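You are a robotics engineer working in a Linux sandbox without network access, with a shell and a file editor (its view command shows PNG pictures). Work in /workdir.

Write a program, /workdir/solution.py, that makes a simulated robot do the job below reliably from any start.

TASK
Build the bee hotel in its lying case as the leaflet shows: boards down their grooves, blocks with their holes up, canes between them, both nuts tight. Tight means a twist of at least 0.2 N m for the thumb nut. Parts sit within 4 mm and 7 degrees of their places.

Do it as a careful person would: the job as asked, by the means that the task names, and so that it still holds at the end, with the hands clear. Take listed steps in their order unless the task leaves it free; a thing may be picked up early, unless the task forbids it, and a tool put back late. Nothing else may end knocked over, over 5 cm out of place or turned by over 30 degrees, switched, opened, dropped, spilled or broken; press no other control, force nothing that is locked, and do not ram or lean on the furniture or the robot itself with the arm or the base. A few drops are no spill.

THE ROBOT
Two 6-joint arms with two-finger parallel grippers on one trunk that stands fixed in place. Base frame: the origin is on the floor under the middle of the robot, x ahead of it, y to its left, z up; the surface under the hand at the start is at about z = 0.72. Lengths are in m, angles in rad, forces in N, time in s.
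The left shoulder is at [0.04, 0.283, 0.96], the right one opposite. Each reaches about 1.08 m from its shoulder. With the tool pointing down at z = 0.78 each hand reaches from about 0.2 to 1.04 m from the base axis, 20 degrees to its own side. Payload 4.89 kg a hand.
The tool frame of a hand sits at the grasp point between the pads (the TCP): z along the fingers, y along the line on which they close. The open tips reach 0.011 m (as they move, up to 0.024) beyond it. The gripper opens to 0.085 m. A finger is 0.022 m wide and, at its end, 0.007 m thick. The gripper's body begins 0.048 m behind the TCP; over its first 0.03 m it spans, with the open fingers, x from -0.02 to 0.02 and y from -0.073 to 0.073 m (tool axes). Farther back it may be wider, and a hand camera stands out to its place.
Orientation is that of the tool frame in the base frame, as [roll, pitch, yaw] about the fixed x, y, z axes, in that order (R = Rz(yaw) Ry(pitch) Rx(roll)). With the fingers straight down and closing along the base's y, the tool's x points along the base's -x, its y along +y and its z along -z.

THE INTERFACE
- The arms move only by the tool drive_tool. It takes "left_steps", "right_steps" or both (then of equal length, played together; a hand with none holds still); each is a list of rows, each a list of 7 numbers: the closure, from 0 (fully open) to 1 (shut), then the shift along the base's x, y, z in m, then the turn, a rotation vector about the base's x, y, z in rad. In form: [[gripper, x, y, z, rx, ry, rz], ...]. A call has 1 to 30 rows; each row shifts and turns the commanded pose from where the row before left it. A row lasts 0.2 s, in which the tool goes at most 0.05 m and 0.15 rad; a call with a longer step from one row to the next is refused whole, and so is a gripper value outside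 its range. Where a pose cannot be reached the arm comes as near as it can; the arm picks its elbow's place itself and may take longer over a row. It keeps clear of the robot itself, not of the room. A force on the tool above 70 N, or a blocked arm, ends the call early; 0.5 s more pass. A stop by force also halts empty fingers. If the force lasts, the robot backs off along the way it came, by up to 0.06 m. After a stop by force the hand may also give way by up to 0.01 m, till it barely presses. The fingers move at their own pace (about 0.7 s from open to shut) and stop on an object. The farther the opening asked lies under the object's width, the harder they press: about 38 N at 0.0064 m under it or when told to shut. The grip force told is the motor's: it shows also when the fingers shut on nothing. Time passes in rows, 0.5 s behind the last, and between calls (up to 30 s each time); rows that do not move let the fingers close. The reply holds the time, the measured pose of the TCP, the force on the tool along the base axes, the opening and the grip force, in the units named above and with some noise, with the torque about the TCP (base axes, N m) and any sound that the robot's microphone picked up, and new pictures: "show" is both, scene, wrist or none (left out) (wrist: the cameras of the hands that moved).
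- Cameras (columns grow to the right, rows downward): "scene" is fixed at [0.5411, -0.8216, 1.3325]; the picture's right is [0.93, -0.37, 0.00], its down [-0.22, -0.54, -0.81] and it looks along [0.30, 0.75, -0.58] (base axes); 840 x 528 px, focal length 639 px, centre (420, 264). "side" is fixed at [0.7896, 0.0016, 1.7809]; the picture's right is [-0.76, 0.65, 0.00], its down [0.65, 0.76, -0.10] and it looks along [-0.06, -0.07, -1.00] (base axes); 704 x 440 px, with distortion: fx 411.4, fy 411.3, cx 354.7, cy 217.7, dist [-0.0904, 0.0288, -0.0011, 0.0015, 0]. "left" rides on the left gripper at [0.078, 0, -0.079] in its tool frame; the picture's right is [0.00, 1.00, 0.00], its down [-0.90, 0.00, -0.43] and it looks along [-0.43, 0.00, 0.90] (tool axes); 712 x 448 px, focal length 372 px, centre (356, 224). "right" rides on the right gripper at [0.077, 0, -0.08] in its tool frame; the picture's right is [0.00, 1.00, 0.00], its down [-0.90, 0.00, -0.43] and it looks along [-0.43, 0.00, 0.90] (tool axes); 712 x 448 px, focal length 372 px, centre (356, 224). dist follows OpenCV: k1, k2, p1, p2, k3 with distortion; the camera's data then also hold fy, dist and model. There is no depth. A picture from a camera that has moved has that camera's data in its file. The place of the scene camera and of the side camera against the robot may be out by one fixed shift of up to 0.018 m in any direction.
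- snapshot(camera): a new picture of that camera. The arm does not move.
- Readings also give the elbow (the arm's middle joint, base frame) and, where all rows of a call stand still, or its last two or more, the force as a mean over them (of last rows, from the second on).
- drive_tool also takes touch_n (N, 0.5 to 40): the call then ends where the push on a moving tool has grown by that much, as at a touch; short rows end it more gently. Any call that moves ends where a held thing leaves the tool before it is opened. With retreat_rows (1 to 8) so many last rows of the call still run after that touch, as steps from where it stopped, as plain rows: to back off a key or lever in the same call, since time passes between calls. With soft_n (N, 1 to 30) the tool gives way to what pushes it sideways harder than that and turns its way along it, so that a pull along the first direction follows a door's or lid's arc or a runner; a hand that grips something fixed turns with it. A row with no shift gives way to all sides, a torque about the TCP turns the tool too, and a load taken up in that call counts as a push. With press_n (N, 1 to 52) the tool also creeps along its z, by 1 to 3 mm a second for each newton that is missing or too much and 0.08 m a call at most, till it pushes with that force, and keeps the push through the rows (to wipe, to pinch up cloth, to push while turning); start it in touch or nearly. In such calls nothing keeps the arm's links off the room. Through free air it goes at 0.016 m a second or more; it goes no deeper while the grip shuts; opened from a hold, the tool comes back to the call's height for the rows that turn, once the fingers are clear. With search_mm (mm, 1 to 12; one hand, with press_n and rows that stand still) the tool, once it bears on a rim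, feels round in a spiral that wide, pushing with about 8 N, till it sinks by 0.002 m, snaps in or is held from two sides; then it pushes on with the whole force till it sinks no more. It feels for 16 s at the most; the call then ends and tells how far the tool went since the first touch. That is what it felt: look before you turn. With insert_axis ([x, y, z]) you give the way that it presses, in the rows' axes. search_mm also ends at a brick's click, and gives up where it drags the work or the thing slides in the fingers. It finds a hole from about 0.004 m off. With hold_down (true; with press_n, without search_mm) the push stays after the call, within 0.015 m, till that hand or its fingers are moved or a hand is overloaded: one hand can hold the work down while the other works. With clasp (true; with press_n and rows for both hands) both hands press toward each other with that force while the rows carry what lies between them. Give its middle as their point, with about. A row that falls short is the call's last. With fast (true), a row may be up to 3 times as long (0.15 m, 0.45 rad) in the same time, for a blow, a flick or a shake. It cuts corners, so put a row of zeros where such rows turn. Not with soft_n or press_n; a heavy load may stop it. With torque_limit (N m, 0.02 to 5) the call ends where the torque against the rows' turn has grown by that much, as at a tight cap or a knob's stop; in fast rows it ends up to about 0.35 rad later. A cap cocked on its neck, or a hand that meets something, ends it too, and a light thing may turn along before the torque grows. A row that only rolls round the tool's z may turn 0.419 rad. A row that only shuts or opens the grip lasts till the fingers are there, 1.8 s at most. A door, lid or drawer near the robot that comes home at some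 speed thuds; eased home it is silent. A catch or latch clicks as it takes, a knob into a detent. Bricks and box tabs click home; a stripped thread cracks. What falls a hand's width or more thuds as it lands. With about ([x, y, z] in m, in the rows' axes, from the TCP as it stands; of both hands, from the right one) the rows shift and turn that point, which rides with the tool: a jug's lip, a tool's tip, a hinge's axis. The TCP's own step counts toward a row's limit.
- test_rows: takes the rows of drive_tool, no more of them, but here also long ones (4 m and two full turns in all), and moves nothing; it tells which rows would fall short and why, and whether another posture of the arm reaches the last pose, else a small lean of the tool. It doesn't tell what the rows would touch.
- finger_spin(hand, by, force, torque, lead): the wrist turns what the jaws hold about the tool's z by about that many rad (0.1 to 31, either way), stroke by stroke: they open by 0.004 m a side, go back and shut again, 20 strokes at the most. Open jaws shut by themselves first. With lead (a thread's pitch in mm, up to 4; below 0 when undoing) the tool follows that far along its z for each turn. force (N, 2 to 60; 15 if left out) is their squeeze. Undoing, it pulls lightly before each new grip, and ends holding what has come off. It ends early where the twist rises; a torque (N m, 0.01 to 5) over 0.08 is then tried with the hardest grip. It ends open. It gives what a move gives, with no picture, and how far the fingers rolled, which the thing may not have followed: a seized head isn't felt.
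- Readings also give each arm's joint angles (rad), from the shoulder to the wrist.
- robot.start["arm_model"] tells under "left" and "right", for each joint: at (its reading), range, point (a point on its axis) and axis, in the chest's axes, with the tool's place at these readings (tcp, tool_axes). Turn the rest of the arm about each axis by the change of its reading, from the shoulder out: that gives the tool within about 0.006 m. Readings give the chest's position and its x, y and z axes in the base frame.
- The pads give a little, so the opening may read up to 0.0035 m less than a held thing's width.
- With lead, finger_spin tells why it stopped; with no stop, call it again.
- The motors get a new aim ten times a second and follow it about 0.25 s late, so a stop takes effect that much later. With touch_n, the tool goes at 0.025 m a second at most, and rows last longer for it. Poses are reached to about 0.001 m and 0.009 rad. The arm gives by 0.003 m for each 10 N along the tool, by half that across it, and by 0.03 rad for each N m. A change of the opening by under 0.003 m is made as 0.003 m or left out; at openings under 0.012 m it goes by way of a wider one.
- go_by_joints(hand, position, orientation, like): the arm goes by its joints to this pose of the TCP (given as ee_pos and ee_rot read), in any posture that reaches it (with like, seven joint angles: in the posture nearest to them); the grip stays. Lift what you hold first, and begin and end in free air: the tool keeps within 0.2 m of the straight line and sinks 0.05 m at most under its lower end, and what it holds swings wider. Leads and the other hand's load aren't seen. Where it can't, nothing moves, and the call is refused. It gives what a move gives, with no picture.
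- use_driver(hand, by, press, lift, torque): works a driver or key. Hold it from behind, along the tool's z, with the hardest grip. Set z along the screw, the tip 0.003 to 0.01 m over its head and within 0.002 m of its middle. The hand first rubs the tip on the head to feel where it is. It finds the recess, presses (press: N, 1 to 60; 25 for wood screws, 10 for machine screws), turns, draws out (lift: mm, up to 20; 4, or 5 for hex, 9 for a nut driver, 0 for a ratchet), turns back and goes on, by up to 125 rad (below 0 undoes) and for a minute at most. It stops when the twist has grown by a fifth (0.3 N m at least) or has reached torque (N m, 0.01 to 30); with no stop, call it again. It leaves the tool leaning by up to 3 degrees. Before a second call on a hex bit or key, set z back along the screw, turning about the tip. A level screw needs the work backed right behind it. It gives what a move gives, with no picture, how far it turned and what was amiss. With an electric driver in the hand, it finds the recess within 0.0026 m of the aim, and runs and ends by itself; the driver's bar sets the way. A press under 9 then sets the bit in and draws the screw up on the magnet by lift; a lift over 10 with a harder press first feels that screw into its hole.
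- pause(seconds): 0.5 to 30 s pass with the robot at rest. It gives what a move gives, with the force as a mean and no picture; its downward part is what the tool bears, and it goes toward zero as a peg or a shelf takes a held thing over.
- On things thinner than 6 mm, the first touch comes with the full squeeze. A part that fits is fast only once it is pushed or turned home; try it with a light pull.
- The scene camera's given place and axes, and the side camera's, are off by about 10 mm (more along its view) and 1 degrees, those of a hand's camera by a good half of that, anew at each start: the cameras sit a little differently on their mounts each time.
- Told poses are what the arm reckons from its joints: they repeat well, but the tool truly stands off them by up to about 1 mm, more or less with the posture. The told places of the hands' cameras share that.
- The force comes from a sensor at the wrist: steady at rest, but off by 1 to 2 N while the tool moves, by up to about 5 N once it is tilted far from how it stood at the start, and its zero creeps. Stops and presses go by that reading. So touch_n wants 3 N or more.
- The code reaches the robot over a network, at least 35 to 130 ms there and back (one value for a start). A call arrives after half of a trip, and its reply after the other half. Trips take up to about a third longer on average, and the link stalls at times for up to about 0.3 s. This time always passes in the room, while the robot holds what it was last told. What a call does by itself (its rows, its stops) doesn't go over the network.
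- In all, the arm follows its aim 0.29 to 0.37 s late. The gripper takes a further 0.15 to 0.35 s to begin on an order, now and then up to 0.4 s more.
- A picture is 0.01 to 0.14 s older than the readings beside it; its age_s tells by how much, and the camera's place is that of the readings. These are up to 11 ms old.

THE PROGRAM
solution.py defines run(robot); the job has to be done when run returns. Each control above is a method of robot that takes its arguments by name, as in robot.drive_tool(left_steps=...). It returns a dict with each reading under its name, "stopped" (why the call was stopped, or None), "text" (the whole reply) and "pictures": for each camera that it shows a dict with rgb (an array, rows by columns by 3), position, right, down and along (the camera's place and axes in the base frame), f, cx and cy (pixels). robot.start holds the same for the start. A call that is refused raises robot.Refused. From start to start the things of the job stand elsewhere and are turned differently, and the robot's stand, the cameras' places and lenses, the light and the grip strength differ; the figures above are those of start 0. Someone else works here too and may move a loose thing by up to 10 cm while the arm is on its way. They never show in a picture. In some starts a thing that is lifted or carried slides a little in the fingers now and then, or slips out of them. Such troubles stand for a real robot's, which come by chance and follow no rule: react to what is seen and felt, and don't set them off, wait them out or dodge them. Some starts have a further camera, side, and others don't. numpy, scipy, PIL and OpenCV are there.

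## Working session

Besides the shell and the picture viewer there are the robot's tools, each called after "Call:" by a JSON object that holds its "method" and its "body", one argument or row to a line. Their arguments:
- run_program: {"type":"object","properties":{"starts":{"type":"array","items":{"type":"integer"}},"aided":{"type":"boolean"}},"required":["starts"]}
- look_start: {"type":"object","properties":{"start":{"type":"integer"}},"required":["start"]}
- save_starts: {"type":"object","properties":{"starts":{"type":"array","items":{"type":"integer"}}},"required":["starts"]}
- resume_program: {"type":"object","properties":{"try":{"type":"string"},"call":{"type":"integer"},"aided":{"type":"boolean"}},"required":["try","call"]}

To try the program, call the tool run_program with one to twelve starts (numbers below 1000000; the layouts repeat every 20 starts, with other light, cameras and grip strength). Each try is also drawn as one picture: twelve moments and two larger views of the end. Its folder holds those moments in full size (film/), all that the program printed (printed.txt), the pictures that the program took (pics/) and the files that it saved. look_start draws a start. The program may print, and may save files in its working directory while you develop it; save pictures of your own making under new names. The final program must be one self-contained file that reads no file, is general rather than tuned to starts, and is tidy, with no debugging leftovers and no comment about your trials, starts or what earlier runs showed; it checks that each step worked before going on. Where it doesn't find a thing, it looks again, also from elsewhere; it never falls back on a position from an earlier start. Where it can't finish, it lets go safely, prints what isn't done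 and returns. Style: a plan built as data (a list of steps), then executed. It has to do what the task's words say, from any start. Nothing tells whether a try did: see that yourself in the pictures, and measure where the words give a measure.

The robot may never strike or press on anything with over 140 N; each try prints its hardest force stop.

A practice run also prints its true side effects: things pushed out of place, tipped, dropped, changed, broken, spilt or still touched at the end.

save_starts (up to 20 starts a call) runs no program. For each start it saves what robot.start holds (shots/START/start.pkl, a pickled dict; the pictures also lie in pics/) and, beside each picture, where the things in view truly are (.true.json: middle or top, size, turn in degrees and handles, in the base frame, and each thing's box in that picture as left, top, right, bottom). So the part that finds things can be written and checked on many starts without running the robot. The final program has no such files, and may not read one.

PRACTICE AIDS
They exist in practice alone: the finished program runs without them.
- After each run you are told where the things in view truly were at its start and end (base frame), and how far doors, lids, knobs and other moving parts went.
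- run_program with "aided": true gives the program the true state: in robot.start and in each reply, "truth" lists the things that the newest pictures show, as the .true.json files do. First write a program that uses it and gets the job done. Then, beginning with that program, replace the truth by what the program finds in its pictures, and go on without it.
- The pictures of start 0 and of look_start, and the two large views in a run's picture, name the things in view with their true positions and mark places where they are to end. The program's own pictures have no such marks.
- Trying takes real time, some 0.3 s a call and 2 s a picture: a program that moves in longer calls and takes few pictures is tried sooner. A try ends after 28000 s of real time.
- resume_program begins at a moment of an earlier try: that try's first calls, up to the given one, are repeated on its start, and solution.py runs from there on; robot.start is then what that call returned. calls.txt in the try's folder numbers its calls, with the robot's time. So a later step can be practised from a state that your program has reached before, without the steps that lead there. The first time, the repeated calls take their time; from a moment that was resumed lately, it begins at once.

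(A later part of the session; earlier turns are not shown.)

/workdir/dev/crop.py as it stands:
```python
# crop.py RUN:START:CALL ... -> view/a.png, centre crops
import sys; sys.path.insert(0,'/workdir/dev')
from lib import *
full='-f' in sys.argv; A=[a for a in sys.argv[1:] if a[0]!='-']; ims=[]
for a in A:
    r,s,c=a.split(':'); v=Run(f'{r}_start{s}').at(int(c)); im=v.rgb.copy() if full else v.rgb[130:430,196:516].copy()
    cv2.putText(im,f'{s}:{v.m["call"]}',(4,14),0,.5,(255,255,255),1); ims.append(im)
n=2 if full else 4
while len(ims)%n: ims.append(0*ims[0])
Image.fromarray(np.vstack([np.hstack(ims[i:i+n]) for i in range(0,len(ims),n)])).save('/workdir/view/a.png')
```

Call:
{"method": "run_program", "body": {
  "starts": [212,213,214,215,216,217,218,219,220,221,222,223]
}}

```text
start 212: the program ran to its end; ended at 1077 s after 438 calls; force stops 0; side effects: none; picture: runs/016_start212/film.png
truly, at the start (base frame, m): hotel case middle [0.689, -0.131, 0.754], turned -91.0 degrees; grooved shelf middle [0.836, 0.156, 0.75], turned -99.0 degrees; divider middle [0.798, 0.223, 0.75], turned -99.0 degrees; divider middle [0.779, 0.105, 0.75], turned -99.0 degrees; timber block middle [0.761, -0.31, 0.752], turned -56.0 degrees; timber block middle [0.759, -0.42, 0.752], turned 44.0 degrees; clay block middle [0.86, -0.312, 0.752], turned -90.0 degrees; clay block middle [0.844, -0.385, 0.752], turned -110.0 degrees; bamboo cane middle [0.658, 0.028, 0.753], turned -91.0 degrees; bamboo cane middle [0.629, 0.084, 0.753], turned -77.0 degrees; bamboo cane middle [0.588, 0.133, 0.753], turned -138.0 degrees; bamboo cane middle [0.682, 0.136, 0.753], turned -95.0 degrees; bamboo cane middle [0.584, 0.23, 0.753], turned -87.0 degrees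; bamboo cane middle [0.699, 0.207, 0.753], turned -123.0 degrees; yellow gable middle [0.542, -0.377, 0.733], turned -92.0 degrees; thumb nut middle [0.657, 0.354, 0.732], turned -147.0 degrees
truly, at the end (base frame, m): hotel case middle [0.688, -0.131, 0.754], turned -91.0 degrees; grooved shelf middle [0.684, -0.13, 0.753], turned -91.0 degrees; divider middle [0.639, -0.099, 0.753], turned 179.0 degrees; divider middle [0.638, -0.16, 0.753], turned 179.0 degrees; timber block middle [0.621, -0.069, 0.76], turned -91.0 degrees; timber block middle [0.658, -0.19, 0.76], turned 89.0 degrees; clay block middle [0.659, -0.07, 0.76], turned -91.0 degrees; clay block middle [0.618, -0.189, 0.76], turned -91.0 degrees; bamboo cane middle [0.638, -0.143, 0.761], turned -101.0 degrees; bamboo cane middle [0.639, -0.118, 0.761], turned -117.0 degrees; bamboo cane middle [0.664, -0.143, 0.761], turned 164.0 degrees; bamboo cane middle [0.612, -0.142, 0.761], turned -162.0 degrees; bamboo cane middle [0.612, -0.116, 0.761], turned -163.0 degrees; bamboo cane middle [0.665, -0.118, 0.761], turned -175.0 degrees; yellow gable middle [0.731, -0.132, 0.783], turned -92.0 degrees; thumb nut middle [0.708, -0.173, 0.79], turned 132.0 degrees
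troubles None built 16

start 213: the program ran to its end; ended at 501 s after 285 calls; force stops 0; side effects: none; picture: runs/016_start213/film.png
truly, at the start (base frame, m): hotel case middle [0.849, -0.105, 0.754], turned -77.0 degrees; grooved shelf middle [0.948, 0.17, 0.75], turned -101.0 degrees; divider middle [0.912, 0.237, 0.75], turned -101.0 degrees; divider middle [0.89, 0.119, 0.75], turned -101.0 degrees; timber block middle [0.847, -0.283, 0.752], turned -90.0 degrees; timber block middle [0.792, -0.394, 0.752], turned -93.0 degrees; clay block middle [0.921, -0.307, 0.752], turned -91.0 degrees; clay block middle [0.98, -0.328, 0.752], turned -79.0 degrees; bamboo cane middle [0.675, 0.065, 0.753], turned -90.0 degrees; bamboo cane middle [0.745, 0.089, 0.753], turned 59.0 degrees; bamboo cane middle [0.643, 0.108, 0.753], turned -79.0 degrees; bamboo cane middle [0.799, 0.065, 0.753], turned 135.0 degrees; bamboo cane middle [0.804, 0.141, 0.753], turned 97.0 degrees; bamboo cane middle [0.761, 0.236, 0.753], turned 155.0 degrees; yellow gable middle [0.926, -0.512, 0.733], turned -157.0 degrees; thumb nut middle [0.781, 0.314, 0.732], turned -122.0 degrees
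truly, at the end (base frame, m): hotel case middle [0.848, -0.105, 0.754], turned -77.0 degrees; grooved shelf middle [0.844, -0.106, 0.753], turned -77.0 degrees; divider middle [0.793, -0.086, 0.753], turned 12.0 degrees; divider middle [0.806, -0.146, 0.753], turned 12.0 degrees; timber block middle [0.768, -0.062, 0.76], turned -78.0 degrees; timber block middle [0.832, -0.17, 0.76], turned -78.0 degrees; clay block middle [0.806, -0.053, 0.76], turned -77.0 degrees; clay block middle [0.794, -0.178, 0.76], turned -77.0 degrees; bamboo cane middle [0.675, 0.065, 0.753], turned -90.0 degrees; bamboo cane middle [0.745, 0.089, 0.753], turned 59.0 degrees; bamboo cane middle [0.643, 0.108, 0.753], turned -79.0 degrees; bamboo cane middle [0.799, 0.065, 0.753], turned 135.0 degrees; bamboo cane middle [0.804, 0.141, 0.753], turned 97.0 degrees; bamboo cane middle [0.704, 0.225, 0.733], turned 49.0 degrees; yellow gable middle [0.926, -0.512, 0.733], turned -157.0 degrees; thumb nut middle [0.781, 0.314, 0.732], turned -122.0 degrees
first cane: the cane slipped from the fingers
first cane: no cane is to be seen
troubles [242, 285] built 7

start 214: the program ran to its end; ended at 1112 s after 448 calls; force stops 0; side effects: none; picture: runs/016_start214/film.png
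truly, at the start (base frame, m): hotel case middle [0.768, -0.175, 0.754], turned -179.0 degrees; grooved shelf middle [0.939, 0.109, 0.75], turned -88.0 degrees; divider middle [0.889, 0.167, 0.75], turned -88.0 degrees; divider middle [0.892, 0.047, 0.75], turned -88.0 degrees; timber block middle [0.841, -0.364, 0.752], turned -100.0 degrees; timber block middle [0.855, -0.469, 0.752], turned -87.0 degrees; clay block middle [0.925, -0.327, 0.752], turned -90.0 degrees; clay block middle [0.946, -0.4, 0.752], turned -90.0 degrees; bamboo cane middle [0.71, -0.028, 0.753], turned -58.0 degrees; bamboo cane middle [0.76, 0.045, 0.753], turned -95.0 degrees; bamboo cane middle [0.705, 0.11, 0.753], turned -120.0 degrees; bamboo cane middle [0.811, -0.017, 0.753], turned -95.0 degrees; bamboo cane middle [0.653, 0.073, 0.753], turned -80.0 degrees; bamboo cane middle [0.828, 0.141, 0.753], turned 68.0 degrees; yellow gable middle [0.651, -0.383, 0.733], turned 127.0 degrees; thumb nut middle [0.758, 0.26, 0.732], turned -91.0 degrees
truly, at the end (base frame, m): hotel case middle [0.767, -0.176, 0.754], turned 178.0 degrees; grooved shelf middle [0.768, -0.171, 0.753], turned 178.0 degrees; divider middle [0.799, -0.127, 0.753], turned 88.0 degrees; divider middle [0.739, -0.124, 0.753], turned 88.0 degrees; timber block middle [0.829, -0.108, 0.76], turned -2.0 degrees; timber block middle [0.709, -0.144, 0.76], turned -2.0 degrees; clay block middle [0.828, -0.146, 0.76], turned -2.0 degrees; clay block middle [0.71, -0.104, 0.76], turned -2.0 degrees; bamboo cane middle [0.756, -0.125, 0.761], turned -67.0 degrees; bamboo cane middle [0.756, -0.151, 0.761], turned -112.0 degrees; bamboo cane middle [0.781, -0.152, 0.761], turned -143.0 degrees; bamboo cane middle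 [0.782, -0.125, 0.761], turned -14.0 degrees; bamboo cane middle [0.758, -0.099, 0.761], turned -99.0 degrees; bamboo cane middle [0.783, -0.1, 0.761], turned 44.0 degrees; yellow gable middle [0.764, -0.219, 0.783], turned 178.0 degrees; thumb nut middle [0.724, -0.195, 0.79], turned -146.0 degrees
right nut: the left hand did not get there (stopped in row 11 (left hand): the arm was blocked; the commanded pose is now the measured one)
troubles [418] built 16

start 215: the program ran to its end; ended at 579 s after 318 calls; force stops 0; side effects: none; picture: runs/016_start215/film.png
truly, at the start (base frame, m): hotel case middle [0.724, -0.136, 0.754], turned 87.0 degrees; grooved shelf middle [0.881, 0.117, 0.75], turned -87.0 degrees; divider middle [0.83, 0.175, 0.75], turned -87.0 degrees; divider middle [0.835, 0.055, 0.75], turned -87.0 degrees; timber block middle [0.874, -0.224, 0.752], turned -88.0 degrees; timber block middle [0.755, -0.376, 0.752], turned -117.0 degrees; clay block middle [0.873, -0.308, 0.752], turned 9.0 degrees; clay block middle [0.953, -0.385, 0.752], turned -125.0 degrees; bamboo cane middle [0.712, 0.086, 0.753], turned -73.0 degrees; bamboo cane middle [0.765, 0.094, 0.753], turned -82.0 degrees; bamboo cane middle [0.655, 0.137, 0.753], turned -125.0 degrees; bamboo cane middle [0.724, 0.027, 0.753], turned -121.0 degrees; bamboo cane middle [0.698, 0.225, 0.753], turned -54.0 degrees; bamboo cane middle [0.753, 0.2, 0.753], turned -89.0 degrees; yellow gable middle [0.52, -0.297, 0.733], turned 63.0 degrees; thumb nut middle [0.83, 0.272, 0.732], turned -82.0 degrees
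truly, at the end (base frame, m): hotel case middle [0.729, -0.139, 0.754], turned 89.0 degrees; grooved shelf middle [0.734, -0.139, 0.753], turned 89.0 degrees; divider middle [0.78, -0.11, 0.753], turned -1.0 degrees; divider middle [0.779, -0.17, 0.753], turned -1.0 degrees; timber block middle [0.874, -0.224, 0.752], turned -88.0 degrees; timber block middle [0.798, -0.2, 0.76], turned -91.0 degrees; clay block middle [0.873, -0.308, 0.752], turned 9.0 degrees; clay block middle [0.953, -0.385, 0.752], turned -125.0 degrees; bamboo cane middle [0.712, 0.086, 0.753], turned -73.0 degrees; bamboo cane middle [0.765, 0.094, 0.753], turned -82.0 degrees; bamboo cane middle [0.655, 0.137, 0.753], turned -125.0 degrees; bamboo cane middle [0.724, 0.027, 0.753], turned -121.0 degrees; bamboo cane middle [0.698, 0.225, 0.753], turned -54.0 degrees; bamboo cane middle [0.753, 0.2, 0.753], turned -89.0 degrees; yellow gable middle [0.52, -0.297, 0.733], turned 63.0 degrees; thumb nut middle [0.83, 0.272, 0.732], turned -82.0 degrees
left divider: the left divider does not go in
left divider: the left divider does not go in
lower timber block: the timber block is not between the fingers
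upper timber block: no timber block is to be seen
troubles [129, 189, 254, 318] built 4

start 216: the program ran to its end; ended at 1069 s after 443 calls; force stops 0; side effects: none; picture: runs/016_start216/film.png
truly, at the start (base frame, m): hotel case middle [0.778, -0.044, 0.754], turned -97.0 degrees; grooved shelf middle [0.936, 0.223, 0.75], turned -95.0 degrees; divider middle [0.893, 0.287, 0.75], turned -95.0 degrees; divider middle [0.884, 0.168, 0.75], turned -95.0 degrees; timber block middle [0.769, -0.264, 0.752], turned -97.0 degrees; timber block middle [0.719, -0.36, 0.752], turned -110.0 degrees; clay block middle [0.878, -0.247, 0.752], turned 3.0 degrees; clay block middle [0.888, -0.335, 0.752], turned -93.0 degrees; bamboo cane middle [0.643, 0.135, 0.753], turned 176.0 degrees; bamboo cane middle [0.692, 0.115, 0.753], turned 103.0 degrees; bamboo cane middle [0.797, 0.135, 0.753], turned -88.0 degrees; bamboo cane middle [0.7, 0.177, 0.753], turned -89.0 degrees; bamboo cane middle [0.591, 0.173, 0.753], turned -119.0 degrees; bamboo cane middle [0.651, 0.213, 0.753], turned -160.0 degrees; yellow gable middle [0.915, -0.472, 0.733], turned -75.0 degrees; thumb nut middle [0.811, 0.317, 0.732], turned 135.0 degrees
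truly, at the end (base frame, m): hotel case middle [0.776, -0.043, 0.754], turned -97.0 degrees; grooved shelf middle [0.772, -0.042, 0.753], turned -98.0 degrees; divider middle [0.731, -0.007, 0.753], turned 173.0 degrees; divider middle [0.723, -0.066, 0.753], turned -7.0 degrees; timber block middle [0.715, 0.025, 0.76], turned -97.0 degrees; timber block middle [0.739, -0.098, 0.76], turned -97.0 degrees; clay block middle [0.754, 0.02, 0.76], turned -98.0 degrees; clay block middle [0.7, -0.092, 0.76], turned -97.0 degrees; bamboo cane middle [0.728, -0.023, 0.761], turned -175.0 degrees; bamboo cane middle [0.725, -0.05, 0.761], turned 102.0 degrees; bamboo cane middle [0.751, -0.053, 0.761], turned -161.0 degrees; bamboo cane middle [0.755, -0.028, 0.761], turned -152.0 degrees; bamboo cane middle [0.699, -0.045, 0.761], turned 170.0 degrees; bamboo cane middle [0.702, -0.021, 0.761], turned 130.0 degrees; yellow gable middle [0.819, -0.049, 0.783], turned -98.0 degrees; thumb nut middle [0.802, -0.004, 0.79], turned 68.0 degrees
left divider: the divider slipped from the fingers
upper clay block: the clay block slipped from the fingers
troubles [73, 181] built 16

start 217: the program ran to its end; ended at 1083 s after 449 calls; force stops 0; side effects: none; picture: runs/016_start217/film.png
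truly, at the start (base frame, m): hotel case middle [0.817, -0.162, 0.754], turned -95.0 degrees; grooved shelf middle [0.88, 0.106, 0.75], turned -91.0 degrees; divider middle [0.833, 0.166, 0.75], turned -91.0 degrees; divider middle [0.831, 0.046, 0.75], turned -91.0 degrees; timber block middle [0.715, -0.333, 0.752], turned -63.0 degrees; timber block middle [0.752, -0.461, 0.752], turned 37.0 degrees; clay block middle [0.91, -0.347, 0.752], turned 124.0 degrees; clay block middle [0.907, -0.427, 0.752], turned -102.0 degrees; bamboo cane middle [0.659, 0.001, 0.753], turned -113.0 degrees; bamboo cane middle [0.723, 0.045, 0.753], turned -99.0 degrees; bamboo cane middle [0.589, 0.078, 0.753], turned -103.0 degrees; bamboo cane middle [0.782, -0.006, 0.753], turned -53.0 degrees; bamboo cane middle [0.682, 0.156, 0.753], turned -68.0 degrees; bamboo cane middle [0.66, 0.092, 0.753], turned -82.0 degrees; yellow gable middle [0.636, -0.161, 0.733], turned 92.0 degrees; thumb nut middle [0.831, 0.258, 0.732], turned -115.0 degrees
truly, at the end (base frame, m): hotel case middle [0.816, -0.162, 0.754], turned -94.0 degrees; grooved shelf middle [0.812, -0.162, 0.753], turned -94.0 degrees; divider middle [0.768, -0.129, 0.753], turned -4.0 degrees; divider middle [0.764, -0.188, 0.753], turned 176.0 degrees; timber block middle [0.751, -0.097, 0.76], turned -94.0 degrees; timber block middle [0.783, -0.219, 0.76], turned 86.0 degrees; clay block middle [0.791, -0.1, 0.76], turned 86.0 degrees; clay block middle [0.742, -0.216, 0.76], turned -94.0 degrees; bamboo cane middle [0.769, -0.146, 0.761], turned -138.0 degrees; bamboo cane middle [0.792, -0.173, 0.761], turned -52.0 degrees; bamboo cane middle [0.738, -0.168, 0.761], turned -64.0 degrees; bamboo cane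 middle [0.766, -0.171, 0.761], turned -69.0 degrees; bamboo cane middle [0.741, -0.144, 0.761], turned -133.0 degrees; bamboo cane middle [0.794, -0.147, 0.761], turned -48.0 degrees; yellow gable middle [0.859, -0.165, 0.783], turned -94.0 degrees; thumb nut middle [0.834, -0.205, 0.79], turned -137.0 degrees
right nut: the case is not to be seen
troubles [436] built 16

start 218: the program ran to its end; ended at 985 s after 424 calls; force stops 0; side effects: none; picture: runs/016_start218/film.png
truly, at the start (base frame, m): hotel case middle [0.689, -0.054, 0.754], turned -97.0 degrees; grooved shelf middle [0.84, 0.23, 0.75], turned -93.0 degrees; divider middle [0.796, 0.293, 0.75], turned -93.0 degrees; divider middle [0.789, 0.173, 0.75], turned -93.0 degrees; timber block middle [0.732, -0.247, 0.752], turned -89.0 degrees; timber block middle [0.733, -0.33, 0.752], turned -57.0 degrees; clay block middle [0.841, -0.258, 0.752], turned -110.0 degrees; clay block middle [0.825, -0.371, 0.752], turned 86.0 degrees; bamboo cane middle [0.662, 0.129, 0.753], turned 80.0 degrees; bamboo cane middle [0.842, 0.033, 0.753], turned -118.0 degrees; bamboo cane middle [0.587, 0.153, 0.753], turned -122.0 degrees; bamboo cane middle [0.718, 0.149, 0.753], turned -127.0 degrees; bamboo cane middle [0.67, 0.19, 0.753], turned -82.0 degrees; bamboo cane middle [0.683, 0.244, 0.753], turned -99.0 degrees; yellow gable middle [0.504, -0.322, 0.733], turned 93.0 degrees; thumb nut middle [0.657, 0.303, 0.732], turned 115.0 degrees
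truly, at the end (base frame, m): hotel case middle [0.688, -0.053, 0.754], turned -97.0 degrees; grooved shelf middle [0.684, -0.053, 0.753], turned -97.0 degrees; divider middle [0.642, -0.018, 0.753], turned 173.0 degrees; divider middle [0.635, -0.077, 0.753], turned -7.0 degrees; timber block middle [0.65, -0.109, 0.76], turned -98.0 degrees; timber block middle [0.627, 0.014, 0.76], turned -97.0 degrees; clay block middle [0.666, 0.009, 0.76], turned -96.0 degrees; clay block middle [0.612, -0.104, 0.76], turned 82.0 degrees; bamboo cane middle [0.642, -0.035, 0.761], turned 96.0 degrees; bamboo cane middle [0.637, -0.06, 0.761], turned -142.0 degrees; bamboo cane middle [0.611, -0.057, 0.761], turned 176.0 degrees; bamboo cane middle [0.664, -0.063, 0.761], turned 170.0 degrees; bamboo cane middle [0.667, -0.038, 0.761], turned -148.0 degrees; bamboo cane middle [0.614, -0.031, 0.761], turned 148.0 degrees; yellow gable middle [0.73, -0.059, 0.783], turned -98.0 degrees; thumb nut middle [0.714, -0.014, 0.79], turned 65.0 degrees
troubles None built 16

start 219: the program ran to its end; ended at 1043 s after 438 calls; force stops 0; side effects: none; picture: runs/016_start219/film.png
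truly, at the start (base frame, m): hotel case middle [0.734, -0.158, 0.754], turned -90.0 degrees; grooved shelf middle [0.824, 0.087, 0.75], turned -84.0 degrees; divider middle [0.77, 0.142, 0.75], turned -84.0 degrees; divider middle [0.782, 0.022, 0.75], turned -84.0 degrees; timber block middle [0.705, -0.322, 0.752], turned -101.0 degrees; timber block middle [0.764, -0.441, 0.752], turned -76.0 degrees; clay block middle [0.838, -0.339, 0.752], turned -29.0 degrees; clay block middle [0.846, -0.459, 0.752], turned -120.0 degrees; bamboo cane middle [0.598, -0.065, 0.753], turned -59.0 degrees; bamboo cane middle [0.638, 0.018, 0.753], turned -115.0 degrees; bamboo cane middle [0.708, 0.0, 0.753], turned -103.0 degrees; bamboo cane middle [0.611, 0.083, 0.753], turned -115.0 degrees; bamboo cane middle [0.664, 0.106, 0.753], turned -120.0 degrees; bamboo cane middle [0.711, 0.166, 0.753], turned -109.0 degrees; yellow gable middle [0.499, -0.322, 0.733], turned 92.0 degrees; thumb nut middle [0.813, 0.265, 0.732], turned -59.0 degrees
truly, at the end (base frame, m): hotel case middle [0.734, -0.157, 0.754], turned -90.0 degrees; grooved shelf middle [0.729, -0.157, 0.753], turned -90.0 degrees; divider middle [0.684, -0.128, 0.753], turned 0.0 degrees; divider middle [0.684, -0.187, 0.753], turned -180.0 degrees; timber block middle [0.664, -0.097, 0.76], turned -89.0 degrees; timber block middle [0.704, -0.217, 0.76], turned -90.0 degrees; clay block middle [0.703, -0.097, 0.76], turned -90.0 degrees; clay block middle [0.664, -0.217, 0.76], turned -90.0 degrees; bamboo cane middle [0.684, -0.17, 0.761], turned -62.0 degrees; bamboo cane middle [0.711, -0.169, 0.761], turned -166.0 degrees; bamboo cane middle [0.684, -0.144, 0.761], turned -129.0 degrees; bamboo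 cane middle [0.658, -0.17, 0.761], turned -167.0 degrees; bamboo cane middle [0.71, -0.144, 0.761], turned -157.0 degrees; bamboo cane middle [0.657, -0.145, 0.761], turned -171.0 degrees; yellow gable middle [0.777, -0.158, 0.783], turned -90.0 degrees; thumb nut middle [0.754, -0.115, 0.79], turned -117.0 degrees
right nut: the nut is not between the fingers
troubles [403] built 16

start 220: the program ran to its end; ended at 1167 s after 478 calls; force stops 0; side effects: none; picture: runs/016_start220/film.png
truly, at the start (base frame, m): hotel case middle [0.808, -0.098, 0.754], turned -97.0 degrees; grooved shelf middle [0.958, 0.175, 0.75], turned -90.0 degrees; divider middle [0.91, 0.234, 0.75], turned -90.0 degrees; divider middle [0.91, 0.114, 0.75], turned -90.0 degrees; timber block middle [0.846, -0.306, 0.752], turned -108.0 degrees; timber block middle [0.846, -0.407, 0.752], turned -52.0 degrees; clay block middle [0.936, -0.307, 0.752], turned -76.0 degrees; clay block middle [1.021, -0.389, 0.752], turned -101.0 degrees; bamboo cane middle [0.643, 0.004, 0.753], turned -87.0 degrees; bamboo cane middle [0.766, 0.063, 0.753], turned -82.0 degrees; bamboo cane middle [0.852, 0.072, 0.753], turned 174.0 degrees; bamboo cane middle [0.81, 0.066, 0.753], turned -89.0 degrees; bamboo cane middle [0.72, 0.149, 0.753], turned -77.0 degrees; bamboo cane middle [0.747, 0.216, 0.753], turned -101.0 degrees; yellow gable middle [0.644, -0.324, 0.733], turned 11.0 degrees; thumb nut middle [0.829, 0.3, 0.732], turned -75.0 degrees
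truly, at the end (base frame, m): hotel case middle [0.805, -0.095, 0.754], turned -98.0 degrees; grooved shelf middle [0.801, -0.094, 0.753], turned -98.0 degrees; divider middle [0.752, -0.118, 0.753], turned -8.0 degrees; divider middle [0.759, -0.058, 0.753], turned 172.0 degrees; timber block middle [0.745, -0.027, 0.76], turned -97.0 degrees; timber block middle [0.768, -0.15, 0.76], turned -98.0 degrees; clay block middle [0.783, -0.032, 0.76], turned -98.0 degrees; clay block middle [0.728, -0.145, 0.76], turned -97.0 degrees; bamboo cane middle [0.754, -0.101, 0.761], turned -111.0 degrees; bamboo cane middle [0.757, -0.076, 0.761], turned -62.0 degrees; bamboo cane middle [0.729, -0.098, 0.761], turned 103.0 degrees; bamboo cane middle [0.781, -0.104, 0.761], turned -45.0 degrees; bamboo cane middle [0.784, -0.079, 0.761], turned -135.0 degrees; bamboo cane middle [0.732, -0.071, 0.761], turned -177.0 degrees; yellow gable middle [0.849, -0.101, 0.783], turned -98.0 degrees; thumb nut middle [0.831, -0.056, 0.79], turned -138.0 degrees
troubles None built 16

start 221: the program ran to its end; ended at 1128 s after 477 calls; force stops 0; side effects: none; picture: runs/016_start221/film.png
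truly, at the start (base frame, m): hotel case middle [0.849, -0.111, 0.754], turned -93.0 degrees; grooved shelf middle [1.008, 0.155, 0.75], turned -86.0 degrees; divider middle [0.956, 0.211, 0.75], turned -86.0 degrees; divider middle [0.964, 0.092, 0.75], turned -86.0 degrees; timber block middle [0.839, -0.304, 0.752], turned 57.0 degrees; timber block middle [0.851, -0.401, 0.752], turned -123.0 degrees; clay block middle [0.932, -0.31, 0.752], turned 4.0 degrees; clay block middle [0.931, -0.423, 0.752], turned -105.0 degrees; bamboo cane middle [0.697, 0.034, 0.753], turned -123.0 degrees; bamboo cane middle [0.785, 0.07, 0.753], turned -97.0 degrees; bamboo cane middle [0.622, 0.03, 0.753], turned -74.0 degrees; bamboo cane middle [0.872, 0.17, 0.753], turned 16.0 degrees; bamboo cane middle [0.77, 0.143, 0.753], turned -73.0 degrees; bamboo cane middle [0.69, 0.159, 0.753], turned -110.0 degrees; yellow gable middle [0.639, -0.413, 0.733], turned 122.0 degrees; thumb nut middle [0.949, 0.31, 0.732], turned -91.0 degrees
truly, at the end (base frame, m): hotel case middle [0.849, -0.11, 0.754], turned -93.0 degrees; grooved shelf middle [0.844, -0.111, 0.753], turned -93.0 degrees; divider middle [0.8, -0.078, 0.753], turned -4.0 degrees; divider middle [0.797, -0.138, 0.753], turned -3.0 degrees; timber block middle [0.783, -0.047, 0.76], turned 86.0 degrees; timber block middle [0.815, -0.168, 0.76], turned -93.0 degrees; clay block middle [0.821, -0.049, 0.76], turned 87.0 degrees; clay block middle [0.776, -0.166, 0.76], turned -93.0 degrees; bamboo cane middle [0.824, -0.122, 0.761], turned -73.0 degrees; bamboo cane middle [0.826, -0.097, 0.761], turned -44.0 degrees; bamboo cane middle [0.798, -0.121, 0.761], turned -93.0 degrees; bamboo cane middle [0.773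, -0.093, 0.761], turned -59.0 degrees; bamboo cane middle [0.799, -0.095, 0.761], turned -64.0 degrees; bamboo cane middle [0.772, -0.118, 0.761], turned -174.0 degrees; yellow gable middle [0.892, -0.113, 0.783], turned -94.0 degrees; thumb nut middle [0.867, -0.154, 0.79], turned -125.0 degrees
upper clay block: the clay block is not between the fingers
troubles [175] built 16

start 222: the program ran to its end; ended at 1090 s after 463 calls; force stops 0; side effects: none; picture: runs/016_start222/film.png
truly, at the start (base frame, m): hotel case middle [0.792, -0.129, 0.754], turned -94.0 degrees; grooved shelf middle [0.925, 0.186, 0.75], turned -96.0 degrees; divider middle [0.884, 0.251, 0.75], turned -96.0 degrees; divider middle [0.871, 0.132, 0.75], turned -96.0 degrees; timber block middle [0.813, -0.313, 0.752], turned -72.0 degrees; timber block middle [0.749, -0.382, 0.752], turned -97.0 degrees; clay block middle [0.877, -0.298, 0.752], turned -94.0 degrees; clay block middle [0.894, -0.407, 0.752], turned -107.0 degrees; bamboo cane middle [0.642, 0.025, 0.753], turned -57.0 degrees; bamboo cane middle [0.71, 0.084, 0.753], turned -119.0 degrees; bamboo cane middle [0.809, 0.115, 0.753], turned -170.0 degrees; bamboo cane middle [0.83, 0.03, 0.753], turned -124.0 degrees; bamboo cane middle [0.585, 0.122, 0.753], turned -102.0 degrees; bamboo cane middle [0.646, 0.107, 0.753], turned -90.0 degrees; yellow gable middle [0.511, -0.278, 0.733], turned 62.0 degrees; thumb nut middle [0.76, 0.264, 0.732], turned -72.0 degrees
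truly, at the end (base frame, m): hotel case middle [0.791, -0.13, 0.754], turned -95.0 degrees; grooved shelf middle [0.787, -0.13, 0.753], turned -95.0 degrees; divider middle [0.744, -0.096, 0.753], turned 175.0 degrees; divider middle [0.739, -0.156, 0.753], turned 175.0 degrees; timber block middle [0.727, -0.064, 0.76], turned -95.0 degrees; timber block middle [0.756, -0.187, 0.76], turned -95.0 degrees; clay block middle [0.767, -0.068, 0.76], turned -94.0 degrees; clay block middle [0.717, -0.183, 0.76], turned -95.0 degrees; bamboo cane middle [0.74, -0.139, 0.761], turned -68.0 degrees; bamboo cane middle [0.767, -0.141, 0.761], turned -84.0 degrees; bamboo cane middle [0.769, -0.115, 0.761], turned 132.0 degrees; bamboo cane middle [0.744, -0.113, 0.761], turned -151.0 degrees; bamboo cane middle [0.717, -0.111, 0.761], turned -170.0 degrees; bamboo cane middle [0.714, -0.136, 0.761], turned -153.0 degrees; yellow gable middle [0.834, -0.134, 0.783], turned -95.0 degrees; thumb nut middle [0.808, -0.174, 0.79], turned -106.0 degrees
gable: the gable is not between the fingers
troubles [353] built 16

start 223: the program ran to its end; ended at 804 s after 517 calls; force stops 0; side effects: bh cane0 is still touched; picture: runs/016_start223/film.png
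truly, at the start (base frame, m): hotel case middle [0.688, -0.105, 0.754], turned -88.0 degrees; grooved shelf middle [0.815, 0.148, 0.75], turned -90.0 degrees; divider middle [0.768, 0.208, 0.75], turned -90.0 degrees; divider middle [0.767, 0.088, 0.75], turned -90.0 degrees; timber block middle [0.769, -0.274, 0.752], turned -37.0 degrees; timber block middle [0.828, -0.393, 0.752], turned -134.0 degrees; clay block middle [0.844, -0.224, 0.752], turned -102.0 degrees; clay block middle [0.848, -0.303, 0.752], turned 103.0 degrees; bamboo cane middle [0.634, 0.077, 0.753], turned -63.0 degrees; bamboo cane middle [0.722, 0.087, 0.753], turned -96.0 degrees; bamboo cane middle [0.582, 0.118, 0.753], turned -78.0 degrees; bamboo cane middle [0.706, 0.133, 0.753], turned -76.0 degrees; bamboo cane middle [0.671, 0.242, 0.753], turned -105.0 degrees; bamboo cane middle [0.717, 0.178, 0.753], turned -86.0 degrees; yellow gable middle [0.606, -0.328, 0.733], turned -81.0 degrees; thumb nut middle [0.815, 0.322, 0.732], turned -109.0 degrees
truly, at the end (base frame, m): hotel case middle [0.688, -0.105, 0.754], turned -88.0 degrees; grooved shelf middle [0.685, -0.105, 0.753], turned -88.0 degrees; divider middle [0.638, -0.077, 0.753], turned -178.0 degrees; divider middle [0.64, -0.137, 0.753], turned -178.0 degrees; timber block middle [0.617, -0.047, 0.76], turned -88.0 degrees; timber block middle [0.66, -0.166, 0.76], turned -88.0 degrees; clay block middle [0.657, -0.047, 0.76], turned -88.0 degrees; clay block middle [0.622, -0.167, 0.76], turned 92.0 degrees; bamboo cane middle [0.64, -0.095, 0.828], turned -86.0 degrees; bamboo cane middle [0.641, -0.094, 0.761], turned -122.0 degrees; bamboo cane middle [0.666, -0.118, 0.761], turned -137.0 degrees; bamboo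 cane middle [0.614, -0.12, 0.761], turned -121.0 degrees; bamboo cane middle [0.613, -0.094, 0.761], turned -176.0 degrees; bamboo cane middle [0.666, -0.092, 0.761], turned 170.0 degrees; yellow gable middle [0.606, -0.328, 0.733], turned -81.0 degrees; thumb nut middle [0.815, 0.322, 0.732], turned -109.0 degrees
fifth cane: the fifth cane does not go down
fifth cane: the fifth cane does not go in
fifth cane: the fifth cane does not go in
fifth cane: the fifth cane does not go in
fifth cane: the fifth cane does not go in
troubles [331, 370, 420, 468, 517] built 11
```

View /workdir/runs/016_start212/film.png

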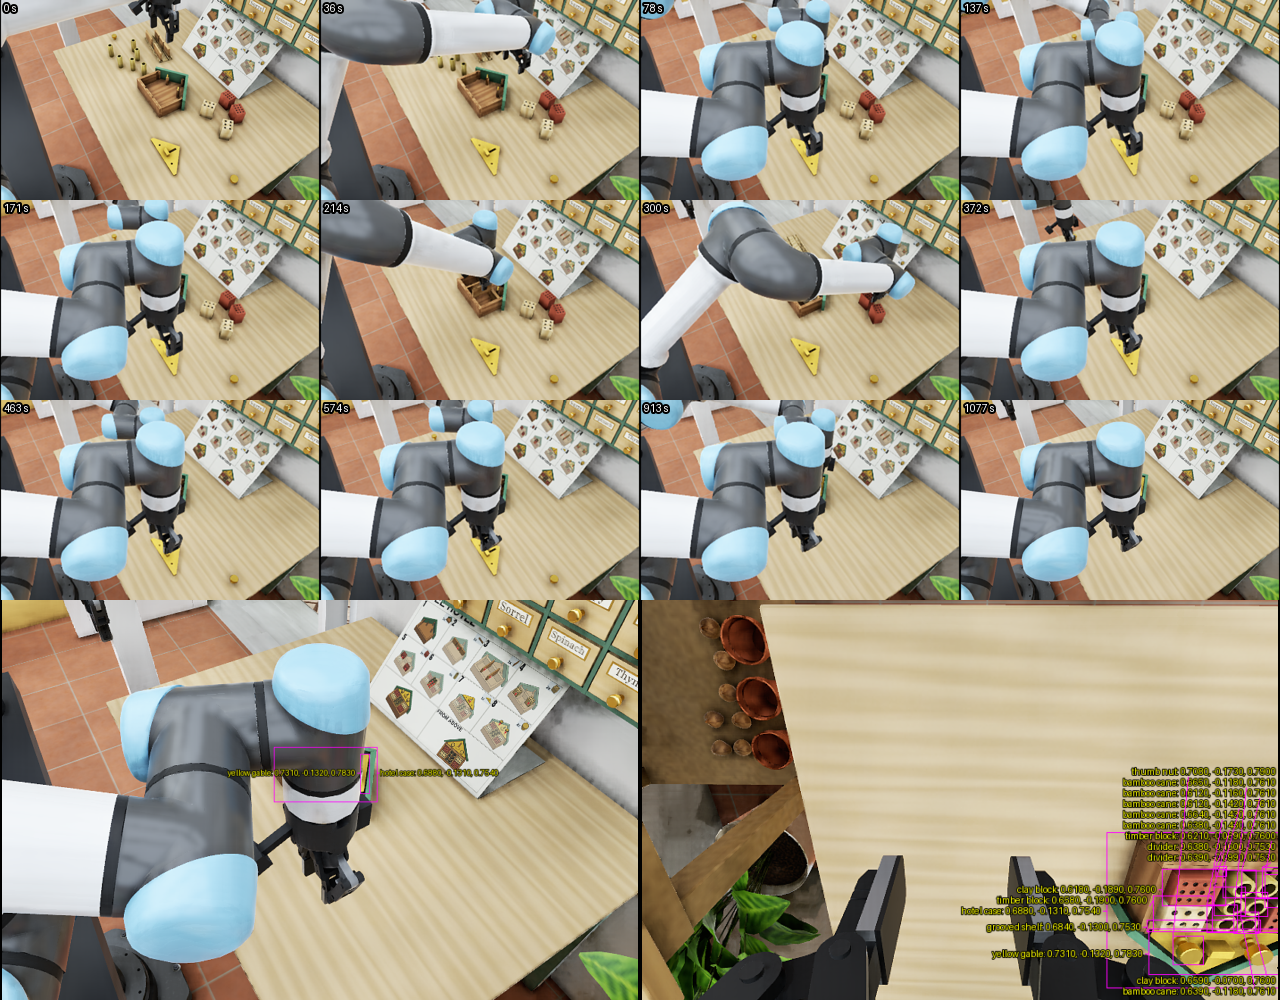

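```bash
cd /workdir; grep -h "height_of" runs/016_start2*/log.txt | awk '{print}' | sed -E 's/ cpu.*//' | awk '{for(i=1;i<=NF;i++) if($i ~ /^\[0\./ && i>3){h=$(i-1); break}; if (h=="None" || h>2.0) print}' | cut -c1-170 | head -40; grep -c height_of runs/016_start2*/log.txt | tr '\n' ' ' | sed 's/runs.016_start//g; s/.log.txt//g'
```

```text
[ 313  575.8] height_of fourth cane 2.3 [0.36, 0.36, 0.12, 0.05, 0.04, 0.02, 0.03, 0.0, 0.04, 0.03] (-0.3 0.5 2.3)(-0 -0 0)
[ 335  609.4] height_of fifth cane 3.4 [0.44, 0.61, 0.49, 0.13, 0.13, 0.02, 0.19, 0.28, 0.0, 0.0] (-0.6 -0.0 3.4)(-0 -0 0)
[  72  179.9] height_of shelf 8.7 [0.71, 0.72, 0.72, 0.73, 0.72, 0.62, 0.4, 0.34, 0.32, 0.28] (0.3 -0.0 8.7)(-0 0 0)
[ 315  544.2] height_of fifth cane 2.8 [0.26, 0.47, 0.19, 0.05, 0.05, 0.0, 0.12, 0.03, 0.01, 0.0] (-0.4 0.0 2.8)(0 -0 -0)
[ 222  375.4] height_of first cane 2.2 [0.68, 0.67, 0.38, 0.09, 0.06, 0.02, 0.18, 0.05, 0.01, 0.02] (-0.2 -0.2 2.2)(0 0 0)
[ 314  510.7] height_of fifth cane 4.1 [0.5, 0.68, 0.45, 0.19, 0.11, 0.01, 0.09, 0.17, 0.04, 0.01] (-0.6 -0.3 4.1)(0 -0 -0)
[ 316  512.7] height_of fifth cane 2.1 [0.44, 0.62, 0.53, 0.16, 0.1, 0.21, 0.08, 0.13, 0.16, 0.04] (1.0 -0.2 2.1)(0 0 0)
[  66  147.4] height_of shelf 3.8 [0.76, 0.76, 0.74, 0.69, 0.48, 0.4, 0.38, 0.24, 0.28, 0.22] (-0.3 -0.1 3.8)(0 -0 2)
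[  92  185.0] height_of left divider 8.1 [0.66, 0.74, 0.75, 0.64, 0.51, 0.49, 0.46, 0.39, 0.34, 0.38] (0.1 0.3 8.1)(-0 0 -5)
[  92  185.9] height_of left divider 8.0 [0.32, 0.33, 0.29, 0.33, 0.23, 0.22, 0.24, 0.21, 0.24, 0.25] (0.2 -0.0 8.0)(-0 0 0)
[ 322  541.5] height_of fifth cane 2.6 [0.41, 0.42, 0.22, 0.14, 0.07, 0.01, 0.05, 0.01, 0.01, 0.02] (-0.5 -0.2 2.6)(0 -0 -0)
[ 320  524.2] height_of fifth cane 3.7 [0.43, 0.68, 0.47, 0.13, 0.08, 0.0, 0.07, 0.06, 0.06, 0.06] (-0.5 -0.3 3.7)(0 -0 0)
[ 322  526.1] height_of fifth cane 2.8 [0.41, 0.6, 0.51, 0.15, 0.13, 0.17, 0.11, 0.12, 0.07, 0.05] (0.3 -0.4 2.8)(0 0 -0)
[ 329  534.8] height_of fifth cane 5.4 [0.27, 0.3, 0.54, 0.49, 0.4, 0.45, 0.42, 0.37, 0.4, 0.33] (0.0 -0.5 5.4)(0 0 -0)
[ 331  536.7] height_of fifth cane 14.2 [0.47, 0.52, 0.34, 0.51, 0.54, 0.51, 0.53, 0.45, 0.49, 0.43] (0.4 -0.5 14.2)(-0 -0 -0)
212:16 213:7 214:17 215:5 216:16 217:17 218:17 219:18 220:16 221:16 222:18 223:15 
```

```bash
cd /workdir && dev/lg 016 215 74 130 175 | grep -v "^\[.*\] [lr] n[0-9]* (" | head -60; dev/lg 016 215 246 320 170 | grep -E "track|take_stock|TROUBLE|search"; grep get_bear runs/016_start215/log.txt | cut -c1-700
```

```text
[74 181.9] see_case case q0.86 (811.6 -139.8 719.7)(0 0 1520)
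[74 181.9] height_of shelf 0.3 [0.8, 0.76, 0.55, 0.5, 0.42, 0.39, 0.44, 0.29, 0.22, 0.3] (0.2 0.1 0.3)(-0 0 5)
[77 190.7] track divider True q0.84 (836.2 54.3 725.0)(0 0 -1532)
[79 195.1] r n8 to5 (836.8 48.1 776.9) e (0.3 -0.2 0.1) (2 4 2) F (-0.3 0.3 0.6) Mz 0.01 g24.0/0 
[80 195.1] track divider True q0.75 (836.2 54.6 725.0)(0 0 -1532)
[82 197.7] track divider True q0.83 (836.2 54.6 725.0)(0 0 -1532)
[86 202.1] fetch ==== left divider: right lean 0
[88 205.6] see_case case q0.86 (813.9 -141.0 719.9)(-0 -0 1519) hand q0.77 (0.7 -0.0 -0.3)(-0 -4 0) part (-29.5 43.0 85.6)(-0 -1 -1573)
[91 209.3] see_case case q0.89 (813.7 -141.2 720.1)(0 -0 1519) hand q0.75 (0.7 0.0 -0.2)(-0 -3 0) part (-29.6 39.7 64.9)(1 -0 -1574)
[92 212.1] r n8 to5 (779.8 -169.6 827.1) e (0.4 -0.1 1.5) (1 -5 -2) F (0.0 1.0 3.1) Mz 0.02 g8.0/32 part (-30.0 38.8 55.4)(-3 -5 -1573) 
[93 213.3] r n11 to10 (780.2 -169.2 825.3) e (0.8 0.3 41.7) (-1 -6 -4) F (0.0 0.9 0.6) Mz -0.01 g8.0/32 part (-29.7 38.4 53.6)(-5 -4 -1575) @3 TOUCH
[94 214.9] r n33 to5 (779.3 -169.0 824.2) e (-0.1 0.5 47.6) (-2 1 -3) F (-0.7 0.8 0.0) Mz -0.01 g8.0/31 part (-29.6 39.6 52.6)(-1 2 -1574) @5 TOUCH
[98 219.5] see_case case q0.87 (814.5 -141.0 720.0)(-0 -0 1523) hand q0.56 (0.8 0.0 0.2)(-0 3 0) part (-30.5 40.9 64.4)(4 8 -1568)
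[99 222.2] r n8 to5 (780.8 -169.2 826.4) e (0.5 0.2 0.4) (-1 -2 2) F (-0.1 0.7 0.2) Mz 0.00 g8.0/32 part (-29.8 38.9 54.4)(-2 -1 -1568) 
[100 223.5] r n11 to10 (780.6 -169.0 825.2) e (0.3 0.4 41.2) (-1 -1 2) F (-0.2 0.5 0.6) Mz 0.00 g8.0/32 part (-29.6 39.2 53.2)(-1 -0 -1568) @3 TOUCH
[101 224.9] r n33 to5 (780.4 -169.9 824.7) e (0.1 -0.5 47.7) (-1 -1 2) F (-0.6 0.8 0.6) Mz 0.00 g8.0/32 part (-30.5 39.4 52.7)(-1 -0 -1568) @4 TOUCH
[105 229.3] see_case case q0.88 (814.7 -141.2 720.1)(-0 -0 1524) hand q0.51 (0.1 0.0 1.1)(-0 8 0) part (-29.9 37.2 63.9)(3 4 -1569)
[106 232.0] r n8 to5 (781.4 -169.7 827.4) e (0.2 -0.1 0.5) (-0 3 2) F (0.2 0.3 0.6) Mz 0.00 g8.0/32 part (-30.1 38.1 54.5)(2 3 -1569) 
[107 233.4] r n11 to10 (780.5 -169.4 823.2) e (0.6 0.2 38.3) (0 -4 1) F (0.1 0.5 0.5) Mz -0.03 g8.0/32 part (-29.8 38.7 50.2)(-3 -3 -1570) @4 TOUCH
[108 235.1] r n31 to5 (780.2 -169.3 821.4) e (0.3 0.3 43.5) (0 -6 -0) F (-0.1 0.1 1.3) Mz -0.01 g8.0/32 part (-29.7 38.9 48.4)(-4 -5 -1571) @5 TOUCH
[112 239.7] see_case case q0.87 (814.9 -141.2 719.9)(-0 -0 1526) hand q0.53 (1.3 0.1 1.8)(-0 -6 0) part (-30.1 40.9 63.8)(-10 -6 -1572)
[113 242.4] r n8 to5 (779.8 -169.2 828.4) e (-0.3 0.5 1.0) (1 6 -3) F (-0.3 0.6 0.3) Mz 0.01 g8.0/32 part (-29.4 41.4 55.0)(5 4 -1573) 
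[114 244.0] r n11 to10 (779.9 -169.1 821.2) e (-1.5 0.7 35.8) (1 1 -3) F (-0.1 0.2 0.0) Mz 0.01 g8.0/32 part (-29.3 41.1 47.8)(1 0 -1573) @5 TOUCH
[115 245.4] r n29 to5 (780.2 -169.6 820.5) e (-1.2 0.2 42.1) (-1 8 -2) F (-0.8 -0.1 1.4) Mz -0.01 g8.0/32 part (-29.9 41.1 47.1)(5 7 -1572) @4 TOUCH
[119 250.3] see_case case q0.87 (815.3 -140.9 719.8)(-0 -0 1527) hand q0.49 (1.3 0.1 1.8)(-0 -6 0) part (-28.8 40.0 64.9)(1 0 -1565)
[120 253.1] r n8 to5 (782.4 -168.2 827.8) e (0.4 0.1 0.4) (0 -1 5) F (0.0 0.3 -0.4) Mz 0.00 g8.0/32 part (-28.6 39.0 54.4)(-1 -1 -1566) 
[121 254.7] r n11 to10 (782.4 -168.9 820.1) e (0.5 0.7 34.7) (0 -4 5) F (-0.3 0.2 0.1) Mz 0.00 g8.0/32 part (-29.3 38.8 46.7)(-3 -4 -1566) @5 TOUCH
[122 256.1] r n28 to5 (782.3 -168.8 819.6) e (0.4 0.8 41.2) (0 -6 5) F (-0.5 0.1 0.9) Mz -0.01 g8.0/32 part (-29.2 38.8 46.2)(-5 -5 -1566) @4 TOUCH
[126 260.9] see_case case q0.89 (815.1 -141.0 720.0)(-0 -0 1527) hand q0.59 (5.8 -0.1 -1.0)(0 -198 0) part (-31.5 34.4 67.0)(-148 -144 -1569)
[127 264.2] r n11 to5 (786.5 -170.8 824.8) e (0.7 0.2 1.1) (2 8 -6) F (-1.1 0.3 2.2) Mz 0.02 g8.0/31 part (-30.9 39.2 55.2)(7 5 -1577) 
[128 265.4] r n11 to10 (786.2 -170.6 823.8) e (0.4 -0.9 42.1) (2 3 -5) F (-0.6 0.3 -0.1) Mz 0.02 g8.0/31 part (-30.8 39.2 54.2)(3 1 -1576) @3 TOUCH
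[129 266.9] r n33 to5 (785.9 -170.4 822.6) e (0.1 -0.7 47.9) (2 3 -5) F (-0.9 0.0 0.6) Mz 0.00 g8.0/32 part (-30.6 39.5 53.0)(3 1 -1576) @4 TOUCH
[129 266.9] TROUBLE insert the left divider does not go in
[251 457.9] track timber block True q0.63 (756.5 -376.5 720.0)(-0 -0 -2045)
[254 462.3] take_stock timber block (700 -363 720)0.83
[254 462.3] track timber block False q0.63 (756.5 -376.5 720.0)(-0 -0 -2045)
[254 462.3] TROUBLE grasp the timber block is not between the fingers
[259 468.4] track timber block True q0.62 (700.0 -363.6 720.0)(-0 -0 -2004)
[262 472.8] track timber block True q0.69 (700.2 -363.6 720.0)(-0 -0 -2004)
[289 511.2] take_stock timber block 
[291 521.5] take_stock timber block 
[300 538.0] take_stock timber block 
[303 549.6] take_stock timber block 
[311 562.4] take_stock timber block 
[313 570.1] take_stock timber block 
[318 579.0] take_stock timber block 
[318 579.0] TROUBLE search no timber block is to be seen
[  47  111.0] get_bearings sides (-645.0 425.0) mounts (0.1 2.2 13.1 6.1 -5.2 3.9) (3.7 3.3 1.9 7.4 7.6 7.1) clay block(875 -309)0.80 clay block(954 -386)0.67 timber block(757 -377)0.68 cane(756 200)0.77 cane(764 94)0.74 cane(712 87)0.70 cane(723 28)0.69 cane(698 226)0.69 cane(657 138)0.69 gable(540 -307)0.84 nut(859 -493)0.86 nut(831 273)0.86 shelf(880 118)0.89 divider(837 54)0.82 divider(830 176)0.81 cpu 59.1
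```

```bash
cd /workdir && python dev/crop.py -f 016:215:91 016:215:105 016:215:119 016:215:289
```

```text
(no output)
```

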